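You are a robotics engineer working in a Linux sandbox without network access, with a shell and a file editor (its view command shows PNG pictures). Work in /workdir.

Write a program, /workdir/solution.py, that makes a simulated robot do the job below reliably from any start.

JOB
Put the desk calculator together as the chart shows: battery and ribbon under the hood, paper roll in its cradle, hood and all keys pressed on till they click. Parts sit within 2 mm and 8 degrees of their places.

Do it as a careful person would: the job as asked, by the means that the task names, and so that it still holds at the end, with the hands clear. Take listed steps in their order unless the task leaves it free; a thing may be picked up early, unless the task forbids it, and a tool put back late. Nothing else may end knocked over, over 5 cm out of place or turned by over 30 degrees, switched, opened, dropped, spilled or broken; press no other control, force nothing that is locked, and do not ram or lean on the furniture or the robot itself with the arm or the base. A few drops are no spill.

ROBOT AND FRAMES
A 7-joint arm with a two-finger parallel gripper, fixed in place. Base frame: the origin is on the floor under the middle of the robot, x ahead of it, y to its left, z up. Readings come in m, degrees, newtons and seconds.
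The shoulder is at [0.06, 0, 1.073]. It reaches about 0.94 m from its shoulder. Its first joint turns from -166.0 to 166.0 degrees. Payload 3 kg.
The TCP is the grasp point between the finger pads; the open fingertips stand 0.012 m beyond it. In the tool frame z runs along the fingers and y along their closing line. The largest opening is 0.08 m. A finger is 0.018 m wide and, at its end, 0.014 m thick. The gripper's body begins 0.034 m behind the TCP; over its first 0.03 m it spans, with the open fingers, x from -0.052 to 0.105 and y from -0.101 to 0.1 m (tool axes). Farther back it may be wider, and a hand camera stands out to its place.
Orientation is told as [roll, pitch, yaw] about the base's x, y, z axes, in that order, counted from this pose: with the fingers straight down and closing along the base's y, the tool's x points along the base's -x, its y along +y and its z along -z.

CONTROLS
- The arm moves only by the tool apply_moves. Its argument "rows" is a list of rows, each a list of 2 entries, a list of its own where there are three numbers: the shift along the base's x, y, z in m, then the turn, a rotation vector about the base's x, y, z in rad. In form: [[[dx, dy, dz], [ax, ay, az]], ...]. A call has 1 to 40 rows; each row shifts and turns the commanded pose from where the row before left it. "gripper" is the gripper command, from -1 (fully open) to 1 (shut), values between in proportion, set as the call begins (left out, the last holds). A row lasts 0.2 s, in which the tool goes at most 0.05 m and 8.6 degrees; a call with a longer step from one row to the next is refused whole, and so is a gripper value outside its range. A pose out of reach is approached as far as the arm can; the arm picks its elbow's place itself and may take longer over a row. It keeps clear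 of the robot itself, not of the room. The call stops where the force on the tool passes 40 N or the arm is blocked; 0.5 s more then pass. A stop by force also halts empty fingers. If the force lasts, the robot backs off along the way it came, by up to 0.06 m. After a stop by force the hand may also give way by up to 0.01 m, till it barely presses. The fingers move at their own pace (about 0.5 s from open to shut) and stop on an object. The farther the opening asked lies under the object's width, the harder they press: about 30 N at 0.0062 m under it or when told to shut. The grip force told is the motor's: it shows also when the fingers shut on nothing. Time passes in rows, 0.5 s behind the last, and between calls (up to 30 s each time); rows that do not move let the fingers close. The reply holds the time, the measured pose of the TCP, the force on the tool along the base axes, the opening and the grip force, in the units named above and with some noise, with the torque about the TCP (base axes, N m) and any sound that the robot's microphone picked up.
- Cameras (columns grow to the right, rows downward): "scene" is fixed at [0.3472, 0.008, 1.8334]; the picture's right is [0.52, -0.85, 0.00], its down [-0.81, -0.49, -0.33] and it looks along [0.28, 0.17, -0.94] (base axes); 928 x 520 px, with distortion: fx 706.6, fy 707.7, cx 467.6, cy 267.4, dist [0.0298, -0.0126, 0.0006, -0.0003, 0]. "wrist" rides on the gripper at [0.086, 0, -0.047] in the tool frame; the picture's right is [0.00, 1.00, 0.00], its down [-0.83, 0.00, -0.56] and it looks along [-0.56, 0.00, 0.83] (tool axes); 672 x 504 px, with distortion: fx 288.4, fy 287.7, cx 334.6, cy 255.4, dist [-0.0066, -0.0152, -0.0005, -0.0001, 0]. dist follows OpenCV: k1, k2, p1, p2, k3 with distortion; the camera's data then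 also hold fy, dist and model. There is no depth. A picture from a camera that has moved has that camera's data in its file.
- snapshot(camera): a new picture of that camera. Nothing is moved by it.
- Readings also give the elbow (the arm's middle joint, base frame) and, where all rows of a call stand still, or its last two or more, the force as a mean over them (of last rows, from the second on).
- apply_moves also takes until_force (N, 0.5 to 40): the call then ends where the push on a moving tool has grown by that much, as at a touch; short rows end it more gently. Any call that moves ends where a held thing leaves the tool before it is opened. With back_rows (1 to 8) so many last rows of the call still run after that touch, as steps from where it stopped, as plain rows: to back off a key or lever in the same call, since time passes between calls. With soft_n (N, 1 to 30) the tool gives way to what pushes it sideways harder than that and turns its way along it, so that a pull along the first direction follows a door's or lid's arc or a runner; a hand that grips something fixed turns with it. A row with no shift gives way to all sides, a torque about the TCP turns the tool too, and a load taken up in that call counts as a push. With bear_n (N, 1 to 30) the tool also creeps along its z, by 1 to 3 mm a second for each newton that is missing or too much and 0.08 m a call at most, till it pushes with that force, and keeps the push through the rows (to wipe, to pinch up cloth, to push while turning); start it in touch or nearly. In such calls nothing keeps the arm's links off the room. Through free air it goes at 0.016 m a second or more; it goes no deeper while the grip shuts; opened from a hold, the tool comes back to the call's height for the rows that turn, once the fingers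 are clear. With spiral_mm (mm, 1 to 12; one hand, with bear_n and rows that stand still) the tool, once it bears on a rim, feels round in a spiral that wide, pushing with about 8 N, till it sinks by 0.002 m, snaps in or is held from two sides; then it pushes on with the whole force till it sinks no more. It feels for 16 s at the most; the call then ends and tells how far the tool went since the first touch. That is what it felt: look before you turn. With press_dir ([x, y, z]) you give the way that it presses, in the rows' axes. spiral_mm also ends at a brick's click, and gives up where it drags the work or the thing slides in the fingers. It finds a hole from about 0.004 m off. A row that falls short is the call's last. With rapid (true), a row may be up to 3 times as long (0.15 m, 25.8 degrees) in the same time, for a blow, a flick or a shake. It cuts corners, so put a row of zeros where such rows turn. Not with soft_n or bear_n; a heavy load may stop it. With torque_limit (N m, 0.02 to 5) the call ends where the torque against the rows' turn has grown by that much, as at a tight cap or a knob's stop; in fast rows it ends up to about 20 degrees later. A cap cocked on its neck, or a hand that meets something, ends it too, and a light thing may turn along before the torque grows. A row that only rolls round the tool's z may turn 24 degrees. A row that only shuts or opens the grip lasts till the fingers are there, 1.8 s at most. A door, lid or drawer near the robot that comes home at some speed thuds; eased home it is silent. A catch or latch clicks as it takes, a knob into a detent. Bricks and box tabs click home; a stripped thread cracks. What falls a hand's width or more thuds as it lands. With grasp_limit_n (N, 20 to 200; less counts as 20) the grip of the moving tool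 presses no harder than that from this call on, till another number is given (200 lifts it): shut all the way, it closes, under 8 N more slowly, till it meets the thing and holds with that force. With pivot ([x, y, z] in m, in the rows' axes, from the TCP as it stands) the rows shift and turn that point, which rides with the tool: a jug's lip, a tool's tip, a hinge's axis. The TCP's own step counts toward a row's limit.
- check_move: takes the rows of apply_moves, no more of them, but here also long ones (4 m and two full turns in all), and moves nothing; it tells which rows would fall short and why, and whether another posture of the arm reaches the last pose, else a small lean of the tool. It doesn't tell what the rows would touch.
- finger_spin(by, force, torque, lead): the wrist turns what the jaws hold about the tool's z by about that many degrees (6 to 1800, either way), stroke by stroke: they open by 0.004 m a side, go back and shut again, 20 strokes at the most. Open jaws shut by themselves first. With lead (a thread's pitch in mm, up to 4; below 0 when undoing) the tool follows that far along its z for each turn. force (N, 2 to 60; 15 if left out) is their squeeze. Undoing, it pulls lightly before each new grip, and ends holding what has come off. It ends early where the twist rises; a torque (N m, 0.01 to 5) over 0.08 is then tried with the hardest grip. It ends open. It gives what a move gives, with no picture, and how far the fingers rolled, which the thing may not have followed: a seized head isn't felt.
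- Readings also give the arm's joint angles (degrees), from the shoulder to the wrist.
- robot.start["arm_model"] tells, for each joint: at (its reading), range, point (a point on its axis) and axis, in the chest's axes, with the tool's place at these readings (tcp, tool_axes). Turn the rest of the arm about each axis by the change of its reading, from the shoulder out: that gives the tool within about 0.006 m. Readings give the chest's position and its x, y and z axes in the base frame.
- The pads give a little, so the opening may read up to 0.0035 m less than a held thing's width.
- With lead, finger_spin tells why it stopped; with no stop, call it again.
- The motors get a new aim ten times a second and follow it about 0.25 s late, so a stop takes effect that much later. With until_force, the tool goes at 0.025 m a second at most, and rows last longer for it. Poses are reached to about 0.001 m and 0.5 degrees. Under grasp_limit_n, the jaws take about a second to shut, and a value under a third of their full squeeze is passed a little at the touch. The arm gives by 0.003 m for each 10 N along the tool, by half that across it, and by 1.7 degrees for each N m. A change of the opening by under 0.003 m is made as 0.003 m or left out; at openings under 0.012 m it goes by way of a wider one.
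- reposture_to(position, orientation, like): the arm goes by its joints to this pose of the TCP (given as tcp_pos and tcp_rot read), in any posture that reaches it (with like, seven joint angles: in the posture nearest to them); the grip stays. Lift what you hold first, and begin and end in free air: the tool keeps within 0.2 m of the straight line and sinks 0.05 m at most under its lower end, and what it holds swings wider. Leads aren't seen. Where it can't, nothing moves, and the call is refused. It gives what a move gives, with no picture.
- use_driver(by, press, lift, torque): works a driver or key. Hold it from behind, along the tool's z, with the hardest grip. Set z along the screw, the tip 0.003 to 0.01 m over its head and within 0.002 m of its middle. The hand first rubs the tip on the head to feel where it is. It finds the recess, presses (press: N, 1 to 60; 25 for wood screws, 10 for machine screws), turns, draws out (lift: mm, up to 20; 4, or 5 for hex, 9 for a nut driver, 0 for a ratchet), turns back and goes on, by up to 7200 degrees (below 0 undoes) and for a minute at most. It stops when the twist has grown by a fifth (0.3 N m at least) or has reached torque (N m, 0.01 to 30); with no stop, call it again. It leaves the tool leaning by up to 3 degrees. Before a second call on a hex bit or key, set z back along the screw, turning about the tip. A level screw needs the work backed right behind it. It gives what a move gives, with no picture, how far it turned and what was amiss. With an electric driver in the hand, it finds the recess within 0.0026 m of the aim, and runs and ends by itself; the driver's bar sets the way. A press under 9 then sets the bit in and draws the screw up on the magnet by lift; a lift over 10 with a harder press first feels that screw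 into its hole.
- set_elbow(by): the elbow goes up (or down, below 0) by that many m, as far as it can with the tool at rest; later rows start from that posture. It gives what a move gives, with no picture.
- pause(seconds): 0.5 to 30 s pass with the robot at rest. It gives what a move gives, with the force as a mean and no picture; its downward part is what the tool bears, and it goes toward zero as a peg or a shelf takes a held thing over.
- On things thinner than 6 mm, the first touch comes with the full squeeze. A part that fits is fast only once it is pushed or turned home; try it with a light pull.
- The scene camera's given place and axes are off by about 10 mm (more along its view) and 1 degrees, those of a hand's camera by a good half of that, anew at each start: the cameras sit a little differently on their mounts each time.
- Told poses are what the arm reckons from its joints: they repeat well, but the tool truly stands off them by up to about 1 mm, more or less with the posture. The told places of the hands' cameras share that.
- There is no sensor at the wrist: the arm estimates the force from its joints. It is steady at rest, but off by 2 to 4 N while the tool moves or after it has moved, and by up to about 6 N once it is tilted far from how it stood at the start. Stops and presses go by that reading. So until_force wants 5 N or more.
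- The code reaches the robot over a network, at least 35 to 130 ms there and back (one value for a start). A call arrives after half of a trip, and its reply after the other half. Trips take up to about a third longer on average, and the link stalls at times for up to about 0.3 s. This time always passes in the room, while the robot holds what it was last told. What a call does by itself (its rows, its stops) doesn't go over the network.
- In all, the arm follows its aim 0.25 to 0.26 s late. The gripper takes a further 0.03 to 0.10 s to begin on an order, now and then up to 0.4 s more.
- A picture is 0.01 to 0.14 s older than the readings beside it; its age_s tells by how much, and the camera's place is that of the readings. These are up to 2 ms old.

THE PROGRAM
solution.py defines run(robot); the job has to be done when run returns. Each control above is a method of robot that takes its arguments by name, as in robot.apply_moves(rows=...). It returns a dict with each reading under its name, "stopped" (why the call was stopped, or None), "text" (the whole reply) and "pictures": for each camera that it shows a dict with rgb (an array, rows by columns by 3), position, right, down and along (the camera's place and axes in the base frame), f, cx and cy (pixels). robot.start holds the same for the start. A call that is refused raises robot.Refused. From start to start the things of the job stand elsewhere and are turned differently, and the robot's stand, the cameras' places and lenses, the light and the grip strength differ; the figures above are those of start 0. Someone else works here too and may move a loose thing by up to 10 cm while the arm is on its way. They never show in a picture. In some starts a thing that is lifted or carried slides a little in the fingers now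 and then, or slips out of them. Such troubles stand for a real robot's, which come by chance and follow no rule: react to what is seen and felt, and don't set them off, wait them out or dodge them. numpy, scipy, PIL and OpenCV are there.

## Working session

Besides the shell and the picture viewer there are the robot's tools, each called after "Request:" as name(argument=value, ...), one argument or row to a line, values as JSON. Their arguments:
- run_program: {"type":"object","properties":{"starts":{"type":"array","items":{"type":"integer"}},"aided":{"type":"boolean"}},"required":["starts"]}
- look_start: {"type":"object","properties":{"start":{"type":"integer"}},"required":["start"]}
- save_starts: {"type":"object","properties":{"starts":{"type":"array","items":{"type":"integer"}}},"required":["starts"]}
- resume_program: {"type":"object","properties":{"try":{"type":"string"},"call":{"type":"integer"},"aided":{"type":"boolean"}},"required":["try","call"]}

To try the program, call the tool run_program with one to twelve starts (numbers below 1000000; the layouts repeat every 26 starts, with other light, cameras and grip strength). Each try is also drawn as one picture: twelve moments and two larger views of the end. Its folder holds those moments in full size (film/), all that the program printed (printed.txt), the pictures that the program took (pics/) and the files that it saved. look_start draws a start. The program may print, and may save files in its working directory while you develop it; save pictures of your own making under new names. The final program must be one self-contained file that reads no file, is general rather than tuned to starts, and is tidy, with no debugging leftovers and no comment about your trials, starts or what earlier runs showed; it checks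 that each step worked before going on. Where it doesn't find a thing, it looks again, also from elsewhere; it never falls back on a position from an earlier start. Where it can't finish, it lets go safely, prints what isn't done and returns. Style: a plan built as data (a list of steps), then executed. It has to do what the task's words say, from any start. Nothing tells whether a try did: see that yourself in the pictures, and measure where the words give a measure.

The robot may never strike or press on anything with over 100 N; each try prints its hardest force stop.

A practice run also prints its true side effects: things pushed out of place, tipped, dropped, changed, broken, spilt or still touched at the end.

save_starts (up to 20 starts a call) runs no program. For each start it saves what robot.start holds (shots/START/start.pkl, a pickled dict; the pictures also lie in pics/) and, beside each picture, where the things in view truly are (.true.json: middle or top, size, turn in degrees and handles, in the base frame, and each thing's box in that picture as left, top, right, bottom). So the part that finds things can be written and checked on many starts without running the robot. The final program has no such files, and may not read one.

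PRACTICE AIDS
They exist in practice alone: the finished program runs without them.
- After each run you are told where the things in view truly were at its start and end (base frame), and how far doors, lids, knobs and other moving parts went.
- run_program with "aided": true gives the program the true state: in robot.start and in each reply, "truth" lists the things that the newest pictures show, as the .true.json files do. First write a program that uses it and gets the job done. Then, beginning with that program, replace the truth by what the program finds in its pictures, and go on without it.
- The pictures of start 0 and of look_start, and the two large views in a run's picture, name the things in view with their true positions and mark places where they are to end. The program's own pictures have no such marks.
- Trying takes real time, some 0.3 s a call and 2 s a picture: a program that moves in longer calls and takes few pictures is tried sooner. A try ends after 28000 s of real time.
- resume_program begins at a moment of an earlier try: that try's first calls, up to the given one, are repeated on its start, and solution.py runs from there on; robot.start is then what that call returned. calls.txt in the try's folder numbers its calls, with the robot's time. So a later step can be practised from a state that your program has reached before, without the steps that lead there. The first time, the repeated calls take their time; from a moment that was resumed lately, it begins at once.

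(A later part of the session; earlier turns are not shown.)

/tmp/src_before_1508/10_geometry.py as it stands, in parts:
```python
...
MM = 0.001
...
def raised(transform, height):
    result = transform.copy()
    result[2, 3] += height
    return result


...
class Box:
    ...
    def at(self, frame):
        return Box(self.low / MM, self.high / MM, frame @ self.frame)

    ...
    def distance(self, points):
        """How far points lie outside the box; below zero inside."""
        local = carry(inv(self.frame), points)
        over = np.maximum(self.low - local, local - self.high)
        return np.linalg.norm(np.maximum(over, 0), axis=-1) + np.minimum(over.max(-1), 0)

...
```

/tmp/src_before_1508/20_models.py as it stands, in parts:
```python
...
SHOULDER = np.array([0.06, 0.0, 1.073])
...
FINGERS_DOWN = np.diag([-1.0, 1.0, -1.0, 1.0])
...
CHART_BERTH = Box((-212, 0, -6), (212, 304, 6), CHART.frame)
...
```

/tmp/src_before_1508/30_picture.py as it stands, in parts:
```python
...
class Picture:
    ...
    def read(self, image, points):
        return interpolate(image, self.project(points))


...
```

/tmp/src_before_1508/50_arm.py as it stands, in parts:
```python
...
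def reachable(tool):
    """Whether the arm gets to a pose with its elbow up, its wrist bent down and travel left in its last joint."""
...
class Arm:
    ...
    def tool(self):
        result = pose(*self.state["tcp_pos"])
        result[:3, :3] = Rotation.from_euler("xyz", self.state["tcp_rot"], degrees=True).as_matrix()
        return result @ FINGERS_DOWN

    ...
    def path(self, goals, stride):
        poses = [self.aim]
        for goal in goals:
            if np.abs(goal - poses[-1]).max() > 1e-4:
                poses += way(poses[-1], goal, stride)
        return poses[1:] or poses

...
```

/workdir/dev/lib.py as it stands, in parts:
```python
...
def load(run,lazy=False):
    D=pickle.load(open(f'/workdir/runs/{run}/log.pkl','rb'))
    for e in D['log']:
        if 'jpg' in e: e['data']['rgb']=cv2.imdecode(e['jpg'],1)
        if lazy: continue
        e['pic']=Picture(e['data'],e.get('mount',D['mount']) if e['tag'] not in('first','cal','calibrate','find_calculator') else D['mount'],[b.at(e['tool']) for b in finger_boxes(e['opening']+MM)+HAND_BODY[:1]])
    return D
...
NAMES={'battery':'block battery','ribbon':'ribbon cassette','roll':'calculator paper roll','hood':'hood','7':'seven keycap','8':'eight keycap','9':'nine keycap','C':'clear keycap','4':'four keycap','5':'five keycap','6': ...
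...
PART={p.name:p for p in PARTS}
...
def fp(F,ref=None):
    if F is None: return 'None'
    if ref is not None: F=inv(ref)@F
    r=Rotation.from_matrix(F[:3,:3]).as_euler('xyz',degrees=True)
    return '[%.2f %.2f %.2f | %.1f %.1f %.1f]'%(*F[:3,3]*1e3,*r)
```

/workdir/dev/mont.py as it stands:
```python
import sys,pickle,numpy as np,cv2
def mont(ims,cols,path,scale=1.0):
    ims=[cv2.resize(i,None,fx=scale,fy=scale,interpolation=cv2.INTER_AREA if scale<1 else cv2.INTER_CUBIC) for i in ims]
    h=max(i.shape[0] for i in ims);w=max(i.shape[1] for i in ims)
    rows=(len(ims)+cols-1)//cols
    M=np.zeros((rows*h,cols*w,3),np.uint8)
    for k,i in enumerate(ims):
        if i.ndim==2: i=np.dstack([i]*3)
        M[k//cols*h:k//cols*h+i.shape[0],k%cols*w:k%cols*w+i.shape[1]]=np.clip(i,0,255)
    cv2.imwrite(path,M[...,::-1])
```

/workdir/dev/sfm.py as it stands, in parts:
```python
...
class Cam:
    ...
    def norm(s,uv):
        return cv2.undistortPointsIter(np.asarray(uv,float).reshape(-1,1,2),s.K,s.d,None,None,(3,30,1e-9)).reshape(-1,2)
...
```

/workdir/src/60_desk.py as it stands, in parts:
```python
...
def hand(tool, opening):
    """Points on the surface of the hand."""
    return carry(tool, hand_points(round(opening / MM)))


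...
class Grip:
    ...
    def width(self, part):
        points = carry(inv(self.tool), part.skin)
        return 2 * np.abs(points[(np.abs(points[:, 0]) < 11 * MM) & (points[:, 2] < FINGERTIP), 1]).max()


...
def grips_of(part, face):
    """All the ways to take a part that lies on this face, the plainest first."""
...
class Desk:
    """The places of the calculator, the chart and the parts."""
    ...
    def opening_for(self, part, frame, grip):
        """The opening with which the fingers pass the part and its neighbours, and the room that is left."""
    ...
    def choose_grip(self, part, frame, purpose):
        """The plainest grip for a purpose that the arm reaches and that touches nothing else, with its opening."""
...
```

```bash
cd /workdir && cat runs/028_start51/printed.txt | head -40; grep -n "calibrate\|plan_grip\|TROUBLE\|spot_chart" runs/028_start51/dev.txt | cut -c1-250 | head -30; cat > dev/t4.py <<'EOF'
exec(open('dev/lib.py').read())
D=load('028_start51',True); e=D['log'][-1]
d=Desk(); d.calculator=e['calc']; d.chart=D['chart']; d.seated=[PART[n] for n in e['seated']]
d.lying={PART[n]:f for n,f in e['lying'].items()}
print('calc',fp(d.calculator),'chart',fp(d.chart))
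for n,f in e['lying'].items(): print(n,fp(f),'in chart',fp(f,d.chart),'r %.3f'%np.linalg.norm(f[:2,3]-SHOULDER[:2]))
p=PART['ribbon']; f=d.lying[p]
c=Counter()
for g in grips_of(p,0):
    t=f@g.tool
    r=reachable(t) and reachable(raised(t,0.05))
    o,room=d.opening_for(p,f,g)
    c[(bool(r),room>=1*MM)]+=1
    if r and room>-0.008: print(fp(g.tool@FINGERS_DOWN),g.cost,o,room)
print(c)
EOF
python3 dev/t4.py | tail -40
```

```text
measure how the hand's camera sits: the views of the calculator do not agree
fit the ribbon: the hand cannot get at the ribbon
fit the ribbon: the hand cannot get at the ribbon
fit the ribbon: the hand cannot get at the ribbon
fit the ribbon: the hand cannot get at the ribbon
fit the ribbon: the hand cannot get at the ribbon
fit the ribbon: the hand cannot get at the ribbon
fit the ribbon: the hand cannot get at the ribbon
fit the ribbon: the hand cannot get at the ribbon
Not done: fit the ribbon; fit the hood; fit the roll; fit the 1; fit the 2; fit the 0; fit the ADD; fit the 00; fit the C; fit the 9; fit the ST; fit the 7; fit the 8; fit the 4; fit the 6; fit the 3; fit the 5; look the calculator over
seated 1 real 239
3:     -> spot_chart ('0.86', '[349.48 750.00 780.00 | 0.0 0.0 0.5]')
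8: calibrate real 12
26:     TROUBLE calibrate the views of the calculator do not agree
29: calibrate real 58
47:     -> calibrate (array([ 3.49, -1.13,  2.04, -0.32, -0.22,  0.43]), '[244.60 564.92 779.70 | 0.0 0.0 0.9]', '[107.67 183.48 0.30 | 0.0 0.0 -0.3]')
53:     -> spot_chart ('0.86', '[108.00 185.46 0.00 | 0.0 0.0 -1.8]')
82:     -> plan_grip ('[0.00 0.00 20.90 | 0.0 0.0 90.0]', 'seat', 38, 3)
122:     TROUBLE plan_grip:ribbon the hand cannot get at the ribbon
123:     TROUBLE approach:ribbon the hand cannot get at the ribbon
124:     TROUBLE pick:ribbon the hand cannot get at the ribbon
125:     TROUBLE install:ribbon the hand cannot get at the ribbon
131:     TROUBLE plan_grip:ribbon the hand cannot get at the ribbon
132:     TROUBLE approach:ribbon the hand cannot get at the ribbon
133:     TROUBLE pick:ribbon the hand cannot get at the ribbon
134:     TROUBLE install:ribbon the hand cannot get at the ribbon
140:     TROUBLE plan_grip:ribbon the hand cannot get at the ribbon
141:     TROUBLE approach:ribbon the hand cannot get at the ribbon
142:     TROUBLE pick:ribbon the hand cannot get at the ribbon
143:     TROUBLE install:ribbon the hand cannot get at the ribbon
149:     TROUBLE plan_grip:ribbon the hand cannot get at the ribbon
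150:     TROUBLE approach:ribbon the hand cannot get at the ribbon
151:     TROUBLE pick:ribbon the hand cannot get at the ribbon
152:     TROUBLE install:ribbon the hand cannot get at the ribbon
158:     TROUBLE plan_grip:ribbon the hand cannot get at the ribbon
159:     TROUBLE approach:ribbon the hand cannot get at the ribbon
160:     TROUBLE pick:ribbon the hand cannot get at the ribbon
161:     TROUBLE install:ribbon the hand cannot get at the ribbon
167:     TROUBLE plan_grip:ribbon the hand cannot get at the ribbon
168:     TROUBLE approach:ribbon the hand cannot get at the ribbon
169:     TROUBLE pick:ribbon the hand cannot get at the ribbon
calc [244.55 564.74 779.82 | -0.0 0.0 0.9] chart [349.78 751.98 779.70 | 0.0 0.0 -1.0]
0 [443.88 702.54 780.67 | 0.0 -0.0 -150.4] in chart [94.92 -47.84 0.97 | 0.0 -0.0 -149.4] r 0.801
5 [108.39 571.35 780.44 | -0.0 0.0 169.4] in chart [-238.29 -184.70 0.75 | -0.0 0.0 170.4] r 0.573
C [59.76 540.32 780.33 | -0.1 0.0 -146.3] in chart [-286.39 -216.55 0.63 | -0.1 0.0 -145.4] r 0.540
3 [-65.19 684.04 780.89 | 0.0 -0.1 16.9] in chart [-413.76 -74.97 1.19 | 0.0 -0.1 17.9] r 0.695
7 [63.75 622.40 779.97 | 0.0 0.2 -55.7] in chart [-283.79 -134.41 0.28 | 0.0 0.2 -54.8] r 0.622
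ADD [-87.73 516.99 780.31 | -0.1 0.1 46.3] in chart [-433.46 -242.38 0.62 | -0.1 0.1 47.3] r 0.538
00 [49.05 583.08 780.40 | -0.1 0.0 -99.7] in chart [-297.83 -173.98 0.71 | -0.1 0.0 -98.7] r 0.583
9 [4.83 693.88 780.58 | -0.0 0.0 -158.1] in chart [-343.91 -63.94 0.88 | -0.0 0.0 -157.1] r 0.696
roll [-107.36 599.06 780.08 | 0.1 -0.1 27.4] in chart [-454.48 -160.65 0.39 | 0.1 -0.1 28.4] r 0.622
8 [721.49 594.74 779.86 | 0.0 -0.1 -31.8] in chart [374.32 -150.91 0.16 | 0.0 -0.1 -30.8] r 0.890
6 [118.53 653.05 779.79 | -0.1 0.0 173.1] in chart [-229.54 -102.84 0.09 | -0.1 0.0 174.1] r 0.656
ribbon [585.63 711.85 778.98 | 0.0 -0.0 -146.8] in chart [236.50 -36.13 -0.71 | 0.0 -0.0 -145.8] r 0.885
4 [450.39 563.04 778.35 | 0.0 -0.0 115.4] in chart [103.80 -187.21 -1.34 | 0.0 -0.0 116.4] r 0.685
ST [481.42 606.32 778.59 | -0.0 -0.0 174.4] in chart [134.09 -143.41 -1.11 | -0.0 -0.0 175.4] r 0.738
1 [438.30 620.02 778.72 | 0.0 0.0 151.9] in chart [90.75 -130.44 -0.97 | 0.0 0.0 152.9] r 0.726
2 [398.48 569.24 778.85 | -0.0 -0.1 66.1] in chart [51.79 -181.89 -0.85 | -0.0 -0.1 67.0] r 0.662
hood [584.47 624.27 778.85 | 0.0 -0.0 106.2] in chart [236.82 -123.71 -0.85 | 0.0 -0.0 107.2] r 0.815
battery [311.13 500.13 815.79 | 0.4 -0.5 1.0] in chart [-34.37 -252.47 36.09 | 0.4 -0.5 1.9] r 0.560
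[4.82 0.00 19.15 | 0.0 40.0 0.0] 45.4 0.0492 -0.005808431267208531
[5.30 0.00 18.70 | 0.0 45.0 0.0] 50.4 0.0492 -0.005720442501877582
[4.16 1.11 19.54 | 0.0 35.0 15.0] 62.9 0.05533727562170187 0.00015427138301798982
[11.65 0.00 19.54 | 0.0 35.0 0.0] 65.4 0.0492 -0.005175285985018591
[4.66 1.25 19.15 | 0.0 40.0 15.0] 67.9 0.05533727562170187 -0.0033087759671779522
[12.17 0.00 19.15 | 0.0 40.0 0.0] 70.4 0.0492 -0.004143257144580243
[5.12 1.37 18.70 | -0.0 45.0 15.0] 72.9 0.055337275621701876 -0.004528305937645805
[-2.05 0.00 18.70 | 0.0 45.0 0.0] 75.4 0.0492 -0.0047147919812852105
[10.97 0.97 19.90 | -0.0 30.0 15.0] 82.9 0.055337275621701855 -0.0010936213339325547
[11.51 1.11 19.54 | 0.0 35.0 15.0] 87.9 0.05533727562170187 -0.0013979763362061588
[12.01 -1.25 19.15 | 0.0 40.0 -15.0] 92.9 0.05533727562170187 -0.005980638011070233
[-2.69 1.25 19.15 | 0.0 40.0 15.0] 92.9 0.05914191558470892 -0.0011598802441295138
[12.01 1.25 19.15 | 0.0 40.0 15.0] 92.9 0.05533727562170187 -0.005457671690226502
[12.47 -1.37 18.70 | 0.0 45.0 -15.0] 97.9 0.05533727562170187 -0.005764015591355637
[-2.23 1.37 18.70 | -0.0 45.0 15.0] 97.9 0.05914191558470892 -0.004529716911422066
Counter({(False, np.False_): 4995, (True, np.False_): 247, (False, np.True_): 158})
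```

View /workdir/runs/028_start51/film.png

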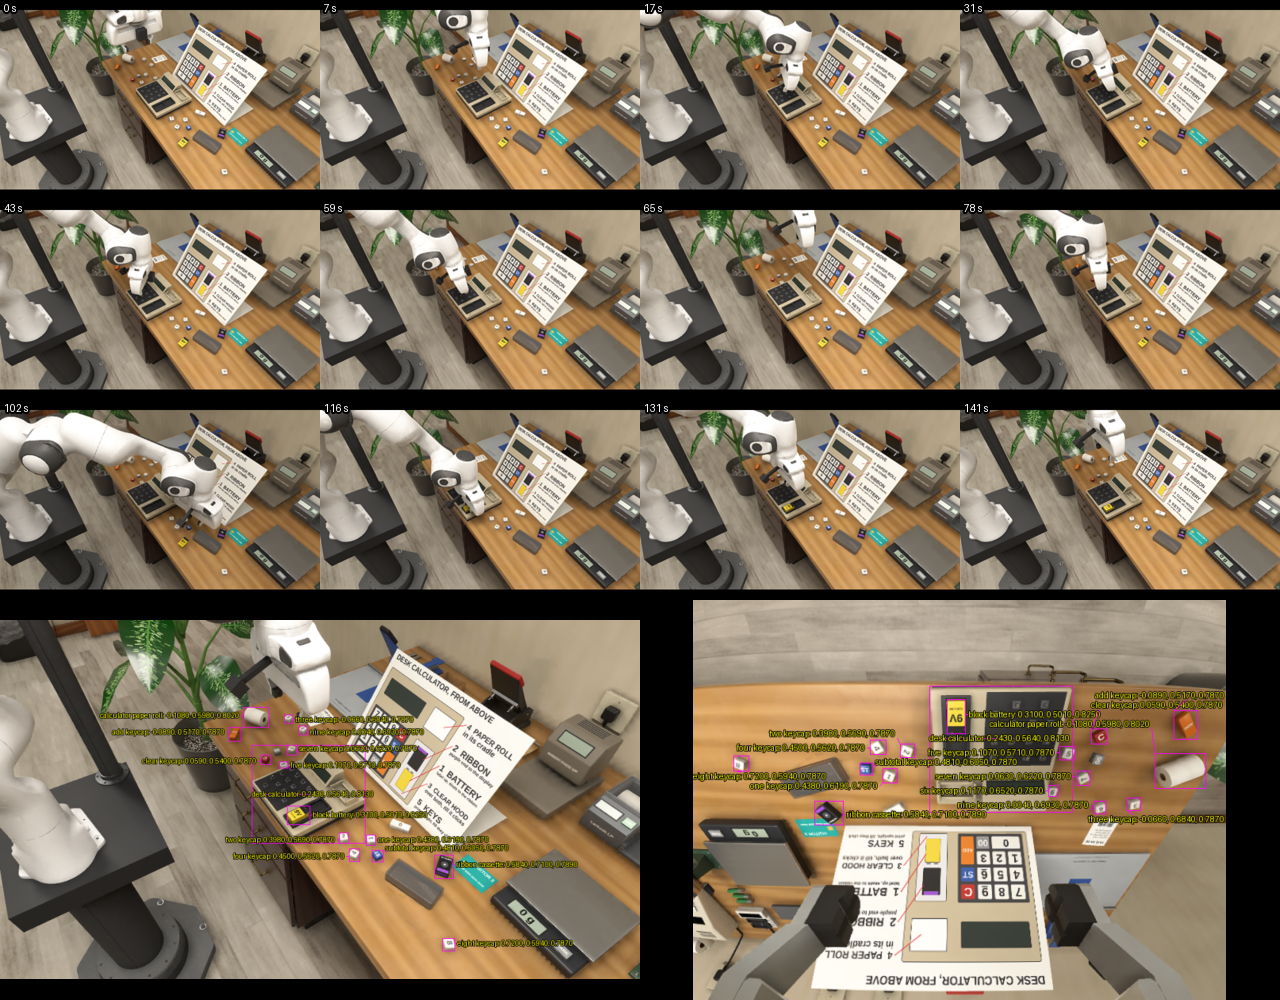

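```bash
cd /workdir && grep -h -A4 "approach:ribbon" runs/*_start25/dev.txt | grep plan_grip | head -3; cat >> dev/t4.py <<'EOF'
for q in list(d.lying):
    if q is p: continue
    keep=d.lying.pop(q); r=d.choose_grip(p,f,'move'); s=d.choose_grip(p,f,'seat') if r else None; d.lying[q]=keep
    if r: print('without',q.name,fp(r[0].tool@FINGERS_DOWN),r[0].cost,s and fp(s[0].tool@FINGERS_DOWN))
for g in grips_of(p,0):
    t=f@g.tool
    if reachable(t) and reachable(raised(t,0.05)) and g.cost<70:
        pts=hand(t,g.width(p)+6*MM)
        print(fp(g.tool@FINGERS_DOWN),'%.0f'%g.cost,'desk %.1f'%((pts[:,2].min()-d.level)*1e3),'chart %.1f'%(CHART_BERTH.at(d.chart).distance(pts).min()*1e3),'hood %.1f'%(PART['hood'].box.at(d.lying[PART['hood']]).distance(pts).min()*1e3))
EOF
python3 dev/t4.py | tail -n +36
```

```text
     -> plan_grip ('[4.30 0.00 19.54 | 0.0 35.0 0.0]', 'move', 49, 40)
     -> plan_grip ('[4.30 0.00 19.54 | 0.0 35.0 0.0]', 'move', 49, 40)
     -> plan_grip ('[0.00 0.00 20.90 | 0.0 0.0 90.0]', 'seat', 41, 4)
without hood [4.66 1.25 19.15 | 0.0 40.0 15.0] 67.9 None
[4.82 0.00 19.15 | 0.0 40.0 0.0] 45 desk 3.3 chart -5.8 hood 2.4
[4.82 -0.00 19.15 | 0.0 -40.0 180.0] 45 desk -23.7 chart -5.8 hood 2.4
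[5.30 0.00 18.70 | 0.0 45.0 0.0] 50 desk 3.0 chart -5.7 hood 0.7
[5.30 -0.00 18.70 | 0.0 -45.0 180.0] 50 desk -33.0 chart -5.7 hood 0.7
[4.16 1.11 19.54 | 0.0 35.0 15.0] 63 desk 3.7 chart 1.0 hood 0.2
[4.16 1.11 19.54 | 0.0 -35.0 -165.0] 63 desk -14.2 chart 1.0 hood -7.7
[11.65 0.00 19.54 | 0.0 35.0 0.0] 65 desk 3.7 chart -5.2 hood 1.6
[11.65 -0.00 19.54 | 0.0 -35.0 180.0] 65 desk -14.2 chart -5.2 hood 1.6
[4.66 1.25 19.15 | 0.0 40.0 15.0] 68 desk 3.3 chart 2.6 hood -3.3
[4.66 1.25 19.15 | 0.0 -40.0 -165.0] 68 desk -23.7 chart 2.6 hood -8.8
```

```bash
cd /workdir && for s in 41 49 50; do echo == $s; grep -n "DROPPED\|TROUBLE install\|TROUBLE plan_grip\|-> study\|-> plan_grip" runs/028_start$s/dev.txt | awk '/DROPPED/{f=1} f' | grep -v "'seat'" | cut -c1-190 | uniq -f1 | tail -42; done
```

```text
== 41
409:   DROPPED 0
410:     TROUBLE install:0 test drop
438:     -> study (True, '[554.17 183.84 825.81 | -89.6 0.3 171.2]', '[554.28 183.92 825.70 | 89.8 0.1 -8.8]')
453:     -> study (True, '[554.28 183.92 825.70 | 89.8 0.1 -8.8]', '[554.13 183.83 825.86 | 89.5 0.1 -8.8]')
454:     -> plan_grip ('[0.00 12.94 7.05 | -90.0 0.0 0.0]', 'move', 20, 2)
483:     -> study (True, '[652.38 61.09 788.92 | 90.0 0.0 81.2]', '[652.85 62.24 789.97 | -89.7 0.2 -98.9]')
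484:     -> plan_grip ('[0.00 -12.20 10.34 | 0.0 65.0 -90.0]', 'tip', 59, 55)
638:   DROPPED C
639:     TROUBLE install:C test drop
667:     -> study (True, '[717.71 363.85 825.09 | 178.2 8.9 39.9]', '[713.84 363.75 814.44 | -98.2 4.4 -46.0]')
682:     -> study (True, '[713.84 363.75 814.44 | -98.2 4.4 -46.0]', '[717.89 361.74 816.25 | -117.1 55.0 -77.1]')
683:     TROUBLE plan_grip:C the hand cannot get at the C
686:     TROUBLE install:C the hand cannot get at the C
703:     -> study (False, '[717.89 361.74 816.25 | -117.1 55.0 -77.1]', 'None')
730:     -> study (False, '[716.52 361.09 825.98 | -175.2 -0.9 47.2]', 'None')
742:     -> study (False, '[588.84 218.69 852.15 | -96.1 2.5 -132.6]', 'None')
754:     -> study (False, '[558.15 253.42 850.79 | -76.6 -10.8 123.7]', 'None')
870:     TROUBLE install:ST a move was stopped: stopped in row 6: the held thing left the tool; the commanded pose is now the measured one
898:     -> study (True, '[801.90 -59.94 789.69 | -89.3 0.0 -71.0]', '[801.93 -59.83 789.57 | -89.7 -0.1 -72.3]')
913:     -> study (True, '[801.93 -59.83 789.57 | -89.7 -0.1 -72.3]', '[801.86 -59.75 789.96 | -90.3 0.7 -72.3]')
914:     -> plan_grip ('[0.00 -12.94 7.05 | 90.0 0.0 0.0]', 'move', 26, 2)
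941:     -> study (True, '[787.46 -73.49 789.22 | -90.0 0.0 -102.3]', '[786.80 -74.24 789.79 | -89.5 0.0 -101.9]')
942:     -> plan_grip ('[0.00 -12.82 8.40 | -0.0 80.0 -90.0]', 'tip', 31, 54)
1010:   DROPPED 7
1011:     TROUBLE install:7 test drop
1073:   DROPPED 8
1074:     TROUBLE install:8 test drop
1102:     -> study (False, '[711.05 360.46 815.20 | -72.6 2.8 -45.9]', 'None')
1114:     -> study (True, '[612.80 252.34 849.15 | -176.6 -0.9 43.6]', '[617.50 247.83 835.21 | -0.2 -0.1 -45.6]')
1129:     -> study (True, '[617.50 247.83 835.21 | -0.2 -0.1 -45.6]', '[617.58 247.94 835.01 | 1.2 0.4 -45.2]')
1197:   DROPPED 4
1198:     TROUBLE install:4 test drop
1226:     -> study (True, '[586.07 253.51 838.57 | 179.4 5.3 45.5]', '[581.46 248.53 826.65 | -54.4 -0.0 -44.9]')
1241:     -> study (True, '[581.46 248.53 826.65 | -54.4 -0.0 -44.9]', '[581.35 248.53 826.75 | -54.6 -0.1 -45.5]')
1242:     -> plan_grip ('[0.00 -16.18 16.51 | 0.0 -55.0 90.0]', 'tip', 25, 137)
1350:   DROPPED 3
1351:     TROUBLE install:3 test drop
1379:     -> study (True, '[462.59 276.68 794.12 | 180.0 -1.0 44.4]', '[462.64 276.65 794.44 | -179.3 0.1 44.4]')
== 49
346:   DROPPED 2
347:     TROUBLE install:2 test drop
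375:     -> study (True, '[310.58 506.19 830.49 | -113.8 0.7 -46.6]', '[310.50 506.06 830.51 | 179.4 65.9 -138.0]')
390:     -> study (True, '[310.50 506.06 830.51 | 179.4 65.9 -138.0]', '[310.39 506.02 830.48 | 179.8 65.9 -137.5]')
391:     -> plan_grip ('[-12.94 0.00 7.05 | 0.0 -90.0 0.0]', 'move', 25, 2)
420:     -> study (True, '[450.79 449.80 789.17 | -12.9 90.0 0.0]', '[451.68 449.54 789.93 | 154.0 89.1 168.1]')
421:     -> plan_grip ('[-12.20 -0.00 10.34 | -0.0 65.0 180.0]', 'tip', 31, 51)
490:   DROPPED 0
491:     TROUBLE install:0 test drop
519:     -> study (True, '[286.31 459.76 816.04 | 1.5 0.2 1.3]', '[286.23 459.52 816.30 | 1.1 0.2 1.3]')
534:     -> study (True, '[286.23 459.52 816.30 | 1.1 0.2 1.3]', '[286.26 459.51 816.08 | -0.2 0.3 1.3]')
738:     -> plan_grip ('[-1.59 0.43 20.96 | -0.0 -10.0 -15.0]', 'move', 29, 35)
797:   DROPPED ST
798:     TROUBLE install:ST test drop
828:     -> study (True, '[389.15 550.28 842.47 | 0.3 0.3 -0.5]', '[389.01 550.30 842.71 | 0.8 0.6 -0.9]')
843:     -> study (True, '[389.01 550.30 842.71 | 0.8 0.6 -0.9]', '[389.26 550.66 842.47 | 2.7 -0.2 -0.4]')
913:   DROPPED 7
914:     TROUBLE install:7 test drop
961:     -> plan_grip ('[-4.75 -4.75 18.32 | 0.0 45.0 -135.0]', 'move', 38, 115)
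996:   DROPPED 8
997:     TROUBLE install:8 test drop
1025:     -> study (True, '[299.09 706.46 815.52 | -69.5 0.7 -1.4]', '[303.92 720.64 818.34 | 174.8 -7.4 -2.1]')
1040:     -> study (True, '[303.92 720.64 818.34 | 174.8 -7.4 -2.1]', '[297.60 727.92 843.61 | -150.6 81.2 -63.7]')
1041:     TROUBLE plan_grip:8 the hand cannot get at the 8
1044:     TROUBLE install:8 the hand cannot get at the 8
1063:     -> study (True, '[297.60 727.92 843.61 | -150.6 81.2 -63.7]', '[305.94 711.87 813.92 | -101.8 2.6 0.2]')
1064:     TROUBLE plan_grip:8 the hand cannot get at the 8
1067:     TROUBLE install:8 the hand cannot get at the 8
1086:     -> study (False, '[305.94 711.87 813.92 | -101.8 2.6 0.2]', 'None')
1115:     -> study (True, '[302.66 711.49 826.05 | 174.1 4.1 1.2]', '[304.08 720.39 818.50 | 174.8 -7.7 -1.6]')
1129:     -> study (True, '[304.08 720.39 818.50 | 174.8 -7.7 -1.6]', '[297.53 727.83 843.88 | -149.7 80.7 -63.0]')
1130:     TROUBLE plan_grip:8 the hand cannot get at the 8
1133:     TROUBLE install:8 the hand cannot get at the 8
1182:   DROPPED 4
1183:     TROUBLE install:4 test drop
1211:     -> study (True, '[295.75 513.60 825.41 | 5.1 89.7 94.4]', '[295.44 513.40 825.75 | 69.2 88.7 158.6]')
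1226:     -> study (True, '[295.44 513.40 825.75 | 69.2 88.7 158.6]', '[295.40 513.57 825.67 | 39.2 88.7 128.0]')
1227:     -> plan_grip ('[-18.05 4.68 7.05 | -90.0 0.0 90.0]', 'move', 20, 72)
1256:     -> study (True, '[157.52 519.33 789.02 | -88.8 90.0 0.0]', '[157.54 518.83 789.99 | -85.7 89.2 2.3]')
1257:     -> plan_grip ('[-12.82 0.00 4.88 | -0.0 80.0 180.0]', 'tip', 31, 79)
1322:     TROUBLE install:6 a move was stopped: stopped in row 9: the held thing left the tool; the commanded pose is now the measured one
1353:     TROUBLE install:6 the hand met something
== 50
531:   DROPPED 7
532:     TROUBLE install:7 test drop
560:     -> study (True, '[333.79 592.75 790.13 | -90.1 -0.0 -138.4]', '[333.67 592.65 790.40 | -90.4 -0.2 -138.4]')
579:     -> study (True, '[333.67 592.65 790.40 | -90.4 -0.2 -138.4]', '[333.76 592.69 790.22 | -90.4 0.0 -138.1]')
580:     -> plan_grip ('[-0.00 -12.82 5.70 | -180.0 80.0 90.0]', 'move', 31, 12)
609:     -> study (True, '[320.72 617.70 789.67 | -90.0 0.0 -168.0]', '[321.11 617.68 790.21 | -89.4 -0.6 -169.1]')
610:     -> plan_grip ('[0.00 -17.89 8.85 | -0.0 80.0 -90.0]', 'tip', 25, 93)
703:   DROPPED 8
704:     TROUBLE install:8 test drop
734:     -> study (True, '[506.94 577.49 825.03 | -179.4 17.4 43.9]', '[489.38 601.67 818.63 | 179.4 5.4 45.0]')
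751:     -> study (True, '[489.38 601.67 818.63 | 179.4 5.4 45.0]', '[503.37 573.56 818.82 | 177.2 68.1 -137.3]')
752:     TROUBLE plan_grip:8 the hand cannot get at the 8
755:     TROUBLE install:8 the hand cannot get at the 8
774:     -> study (True, '[503.37 573.56 818.82 | 177.2 68.1 -137.3]', '[503.53 575.43 816.32 | -119.2 -58.2 -9.6]')
775:     TROUBLE plan_grip:8 the hand cannot get at the 8
778:     TROUBLE install:8 the hand cannot get at the 8
797:     -> study (True, '[503.53 575.43 816.32 | -119.2 -58.2 -9.6]', '[489.34 601.98 818.10 | 178.7 6.2 44.9]')
798:     TROUBLE plan_grip:8 the hand cannot get at the 8
801:     TROUBLE install:8 the hand cannot get at the 8
824:   DROPPED 4
825:     TROUBLE install:4 test drop
881:     -> study (False, '[437.51 643.30 796.66 | -94.0 5.6 36.6]', 'None')
895:     -> study (False, '[296.74 756.82 794.74 | -176.6 6.9 42.2]', 'None')
909:     -> study (False, '[285.54 768.15 795.41 | -177.9 1.6 41.9]', 'None')
948:     -> study (False, '[437.51 643.30 796.66 | -94.0 5.6 36.6]', 'None')
960:     -> study (False, '[296.74 756.82 794.74 | -176.6 6.9 42.2]', 'None')
973:     -> study (True, '[681.77 400.22 816.45 | -86.9 78.9 41.9]', '[671.99 405.00 806.25 | -86.5 1.4 -53.8]')
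988:     -> study (True, '[671.99 405.00 806.25 | -86.5 1.4 -53.8]', '[669.67 430.48 814.42 | -113.5 -50.0 142.7]')
989:     TROUBLE plan_grip:4 the hand cannot get at the 4
992:     TROUBLE install:4 the hand cannot get at the 4
1009:     -> study (False, '[669.67 430.48 814.42 | -113.5 -50.0 142.7]', 'None')
1036:     -> study (False, '[565.70 497.20 794.01 | -110.2 2.1 -45.0]', 'None')
1048:     -> study (True, '[650.41 410.08 793.49 | -95.4 3.2 -44.8]', '[661.55 417.70 815.97 | -92.7 -10.8 -40.2]')
1060:     -> study (True, '[661.55 417.70 815.97 | -92.7 -10.8 -40.2]', '[660.25 419.31 812.32 | -79.4 60.9 -34.8]')
1061:     TROUBLE plan_grip:4 the hand cannot get at the 4
1064:     TROUBLE install:4 the hand cannot get at the 4
1081:     -> study (True, '[660.25 419.31 812.32 | -79.4 60.9 -34.8]', '[661.36 417.83 814.22 | -82.3 -13.2 -49.6]')
1082:     TROUBLE plan_grip:4 the hand cannot get at the 4
1085:     TROUBLE install:4 the hand cannot get at the 4
1108:   DROPPED 6
1109:     TROUBLE install:6 test drop
1137:     -> study (True, '[390.42 413.72 816.87 | -0.8 2.0 -44.2]', '[391.03 414.07 816.26 | 3.1 0.0 -44.3]')
```

```bash
cd /workdir && cat > dev/bench_make.py <<'EOF'
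exec(open('dev/lib.py').read())
import os,itertools
cases=[]
for run in sorted(os.listdir('runs')):
    if run[:3] not in sys.argv[1].split(',') or not os.path.exists(f'runs/{run}/log.pkl'): continue
    D=load(run,True); L=D['log']
    for tag,grp in itertools.groupby(range(len(L)),key=lambda i:L[i]['tag']):
        idx=list(grp); last=tag.split('/')[-1]
        if ':' not in last: continue
        kind,name=last.split(':')
        if kind not in('find','study'): continue
        for k in range(0,len(idx)-3,4):
            E=[L[i] for i in idx[k:k+4]]
            # truth: nearest in time
            T=None
            for j in sorted(range(max(idx[k]-8,0),min(idx[k]+12,len(L))),key=lambda j:abs(j-idx[k]-2)):
                if L[j]['held'] or len(L[j]['seated'])!=len(E[0]['seated']): continue
                ts=[t for t in (L[j]['truth'] or []) if t['name'].startswith(NAMES[name])]
                if ts: T=ts[0]; break
            cases.append(dict(run=run,i=idx[k],kind=kind,name=name,truth=T,chart=D['chart'],E=[{**e,'data':{a:b for a,b in e['data'].items() if a!='rgb'},'truth':None} for e in E]))
    print(run,len(cases))
pickle.dump(cases,open('/tmp/bench_%s.pkl'%sys.argv[1].replace(',','_'),'wb'))
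print(Counter((c['kind'],c['truth'] is not None) for c in cases)); print([c['truth'] for c in cases if c['truth']][0])
EOF
python3 dev/bench_make.py 028
```

```text
028_start41 25
028_start42 45
028_start43 71
028_start44 87
028_start47 109
028_start48 130
028_start49 154
028_start50 180
028_start51 180
Counter({('study', True): 122, ('find', True): 36, ('study', False): 14, ('find', False): 8})
{'name': 'clear keycap', 'centre': [0.428, 0.54, 0.787], 'size': [0.019, 0.019, 0.014], 'yaw': -3.0, 'tilt': 0, 'foot_top_z': [0.78, 0.794]}
```

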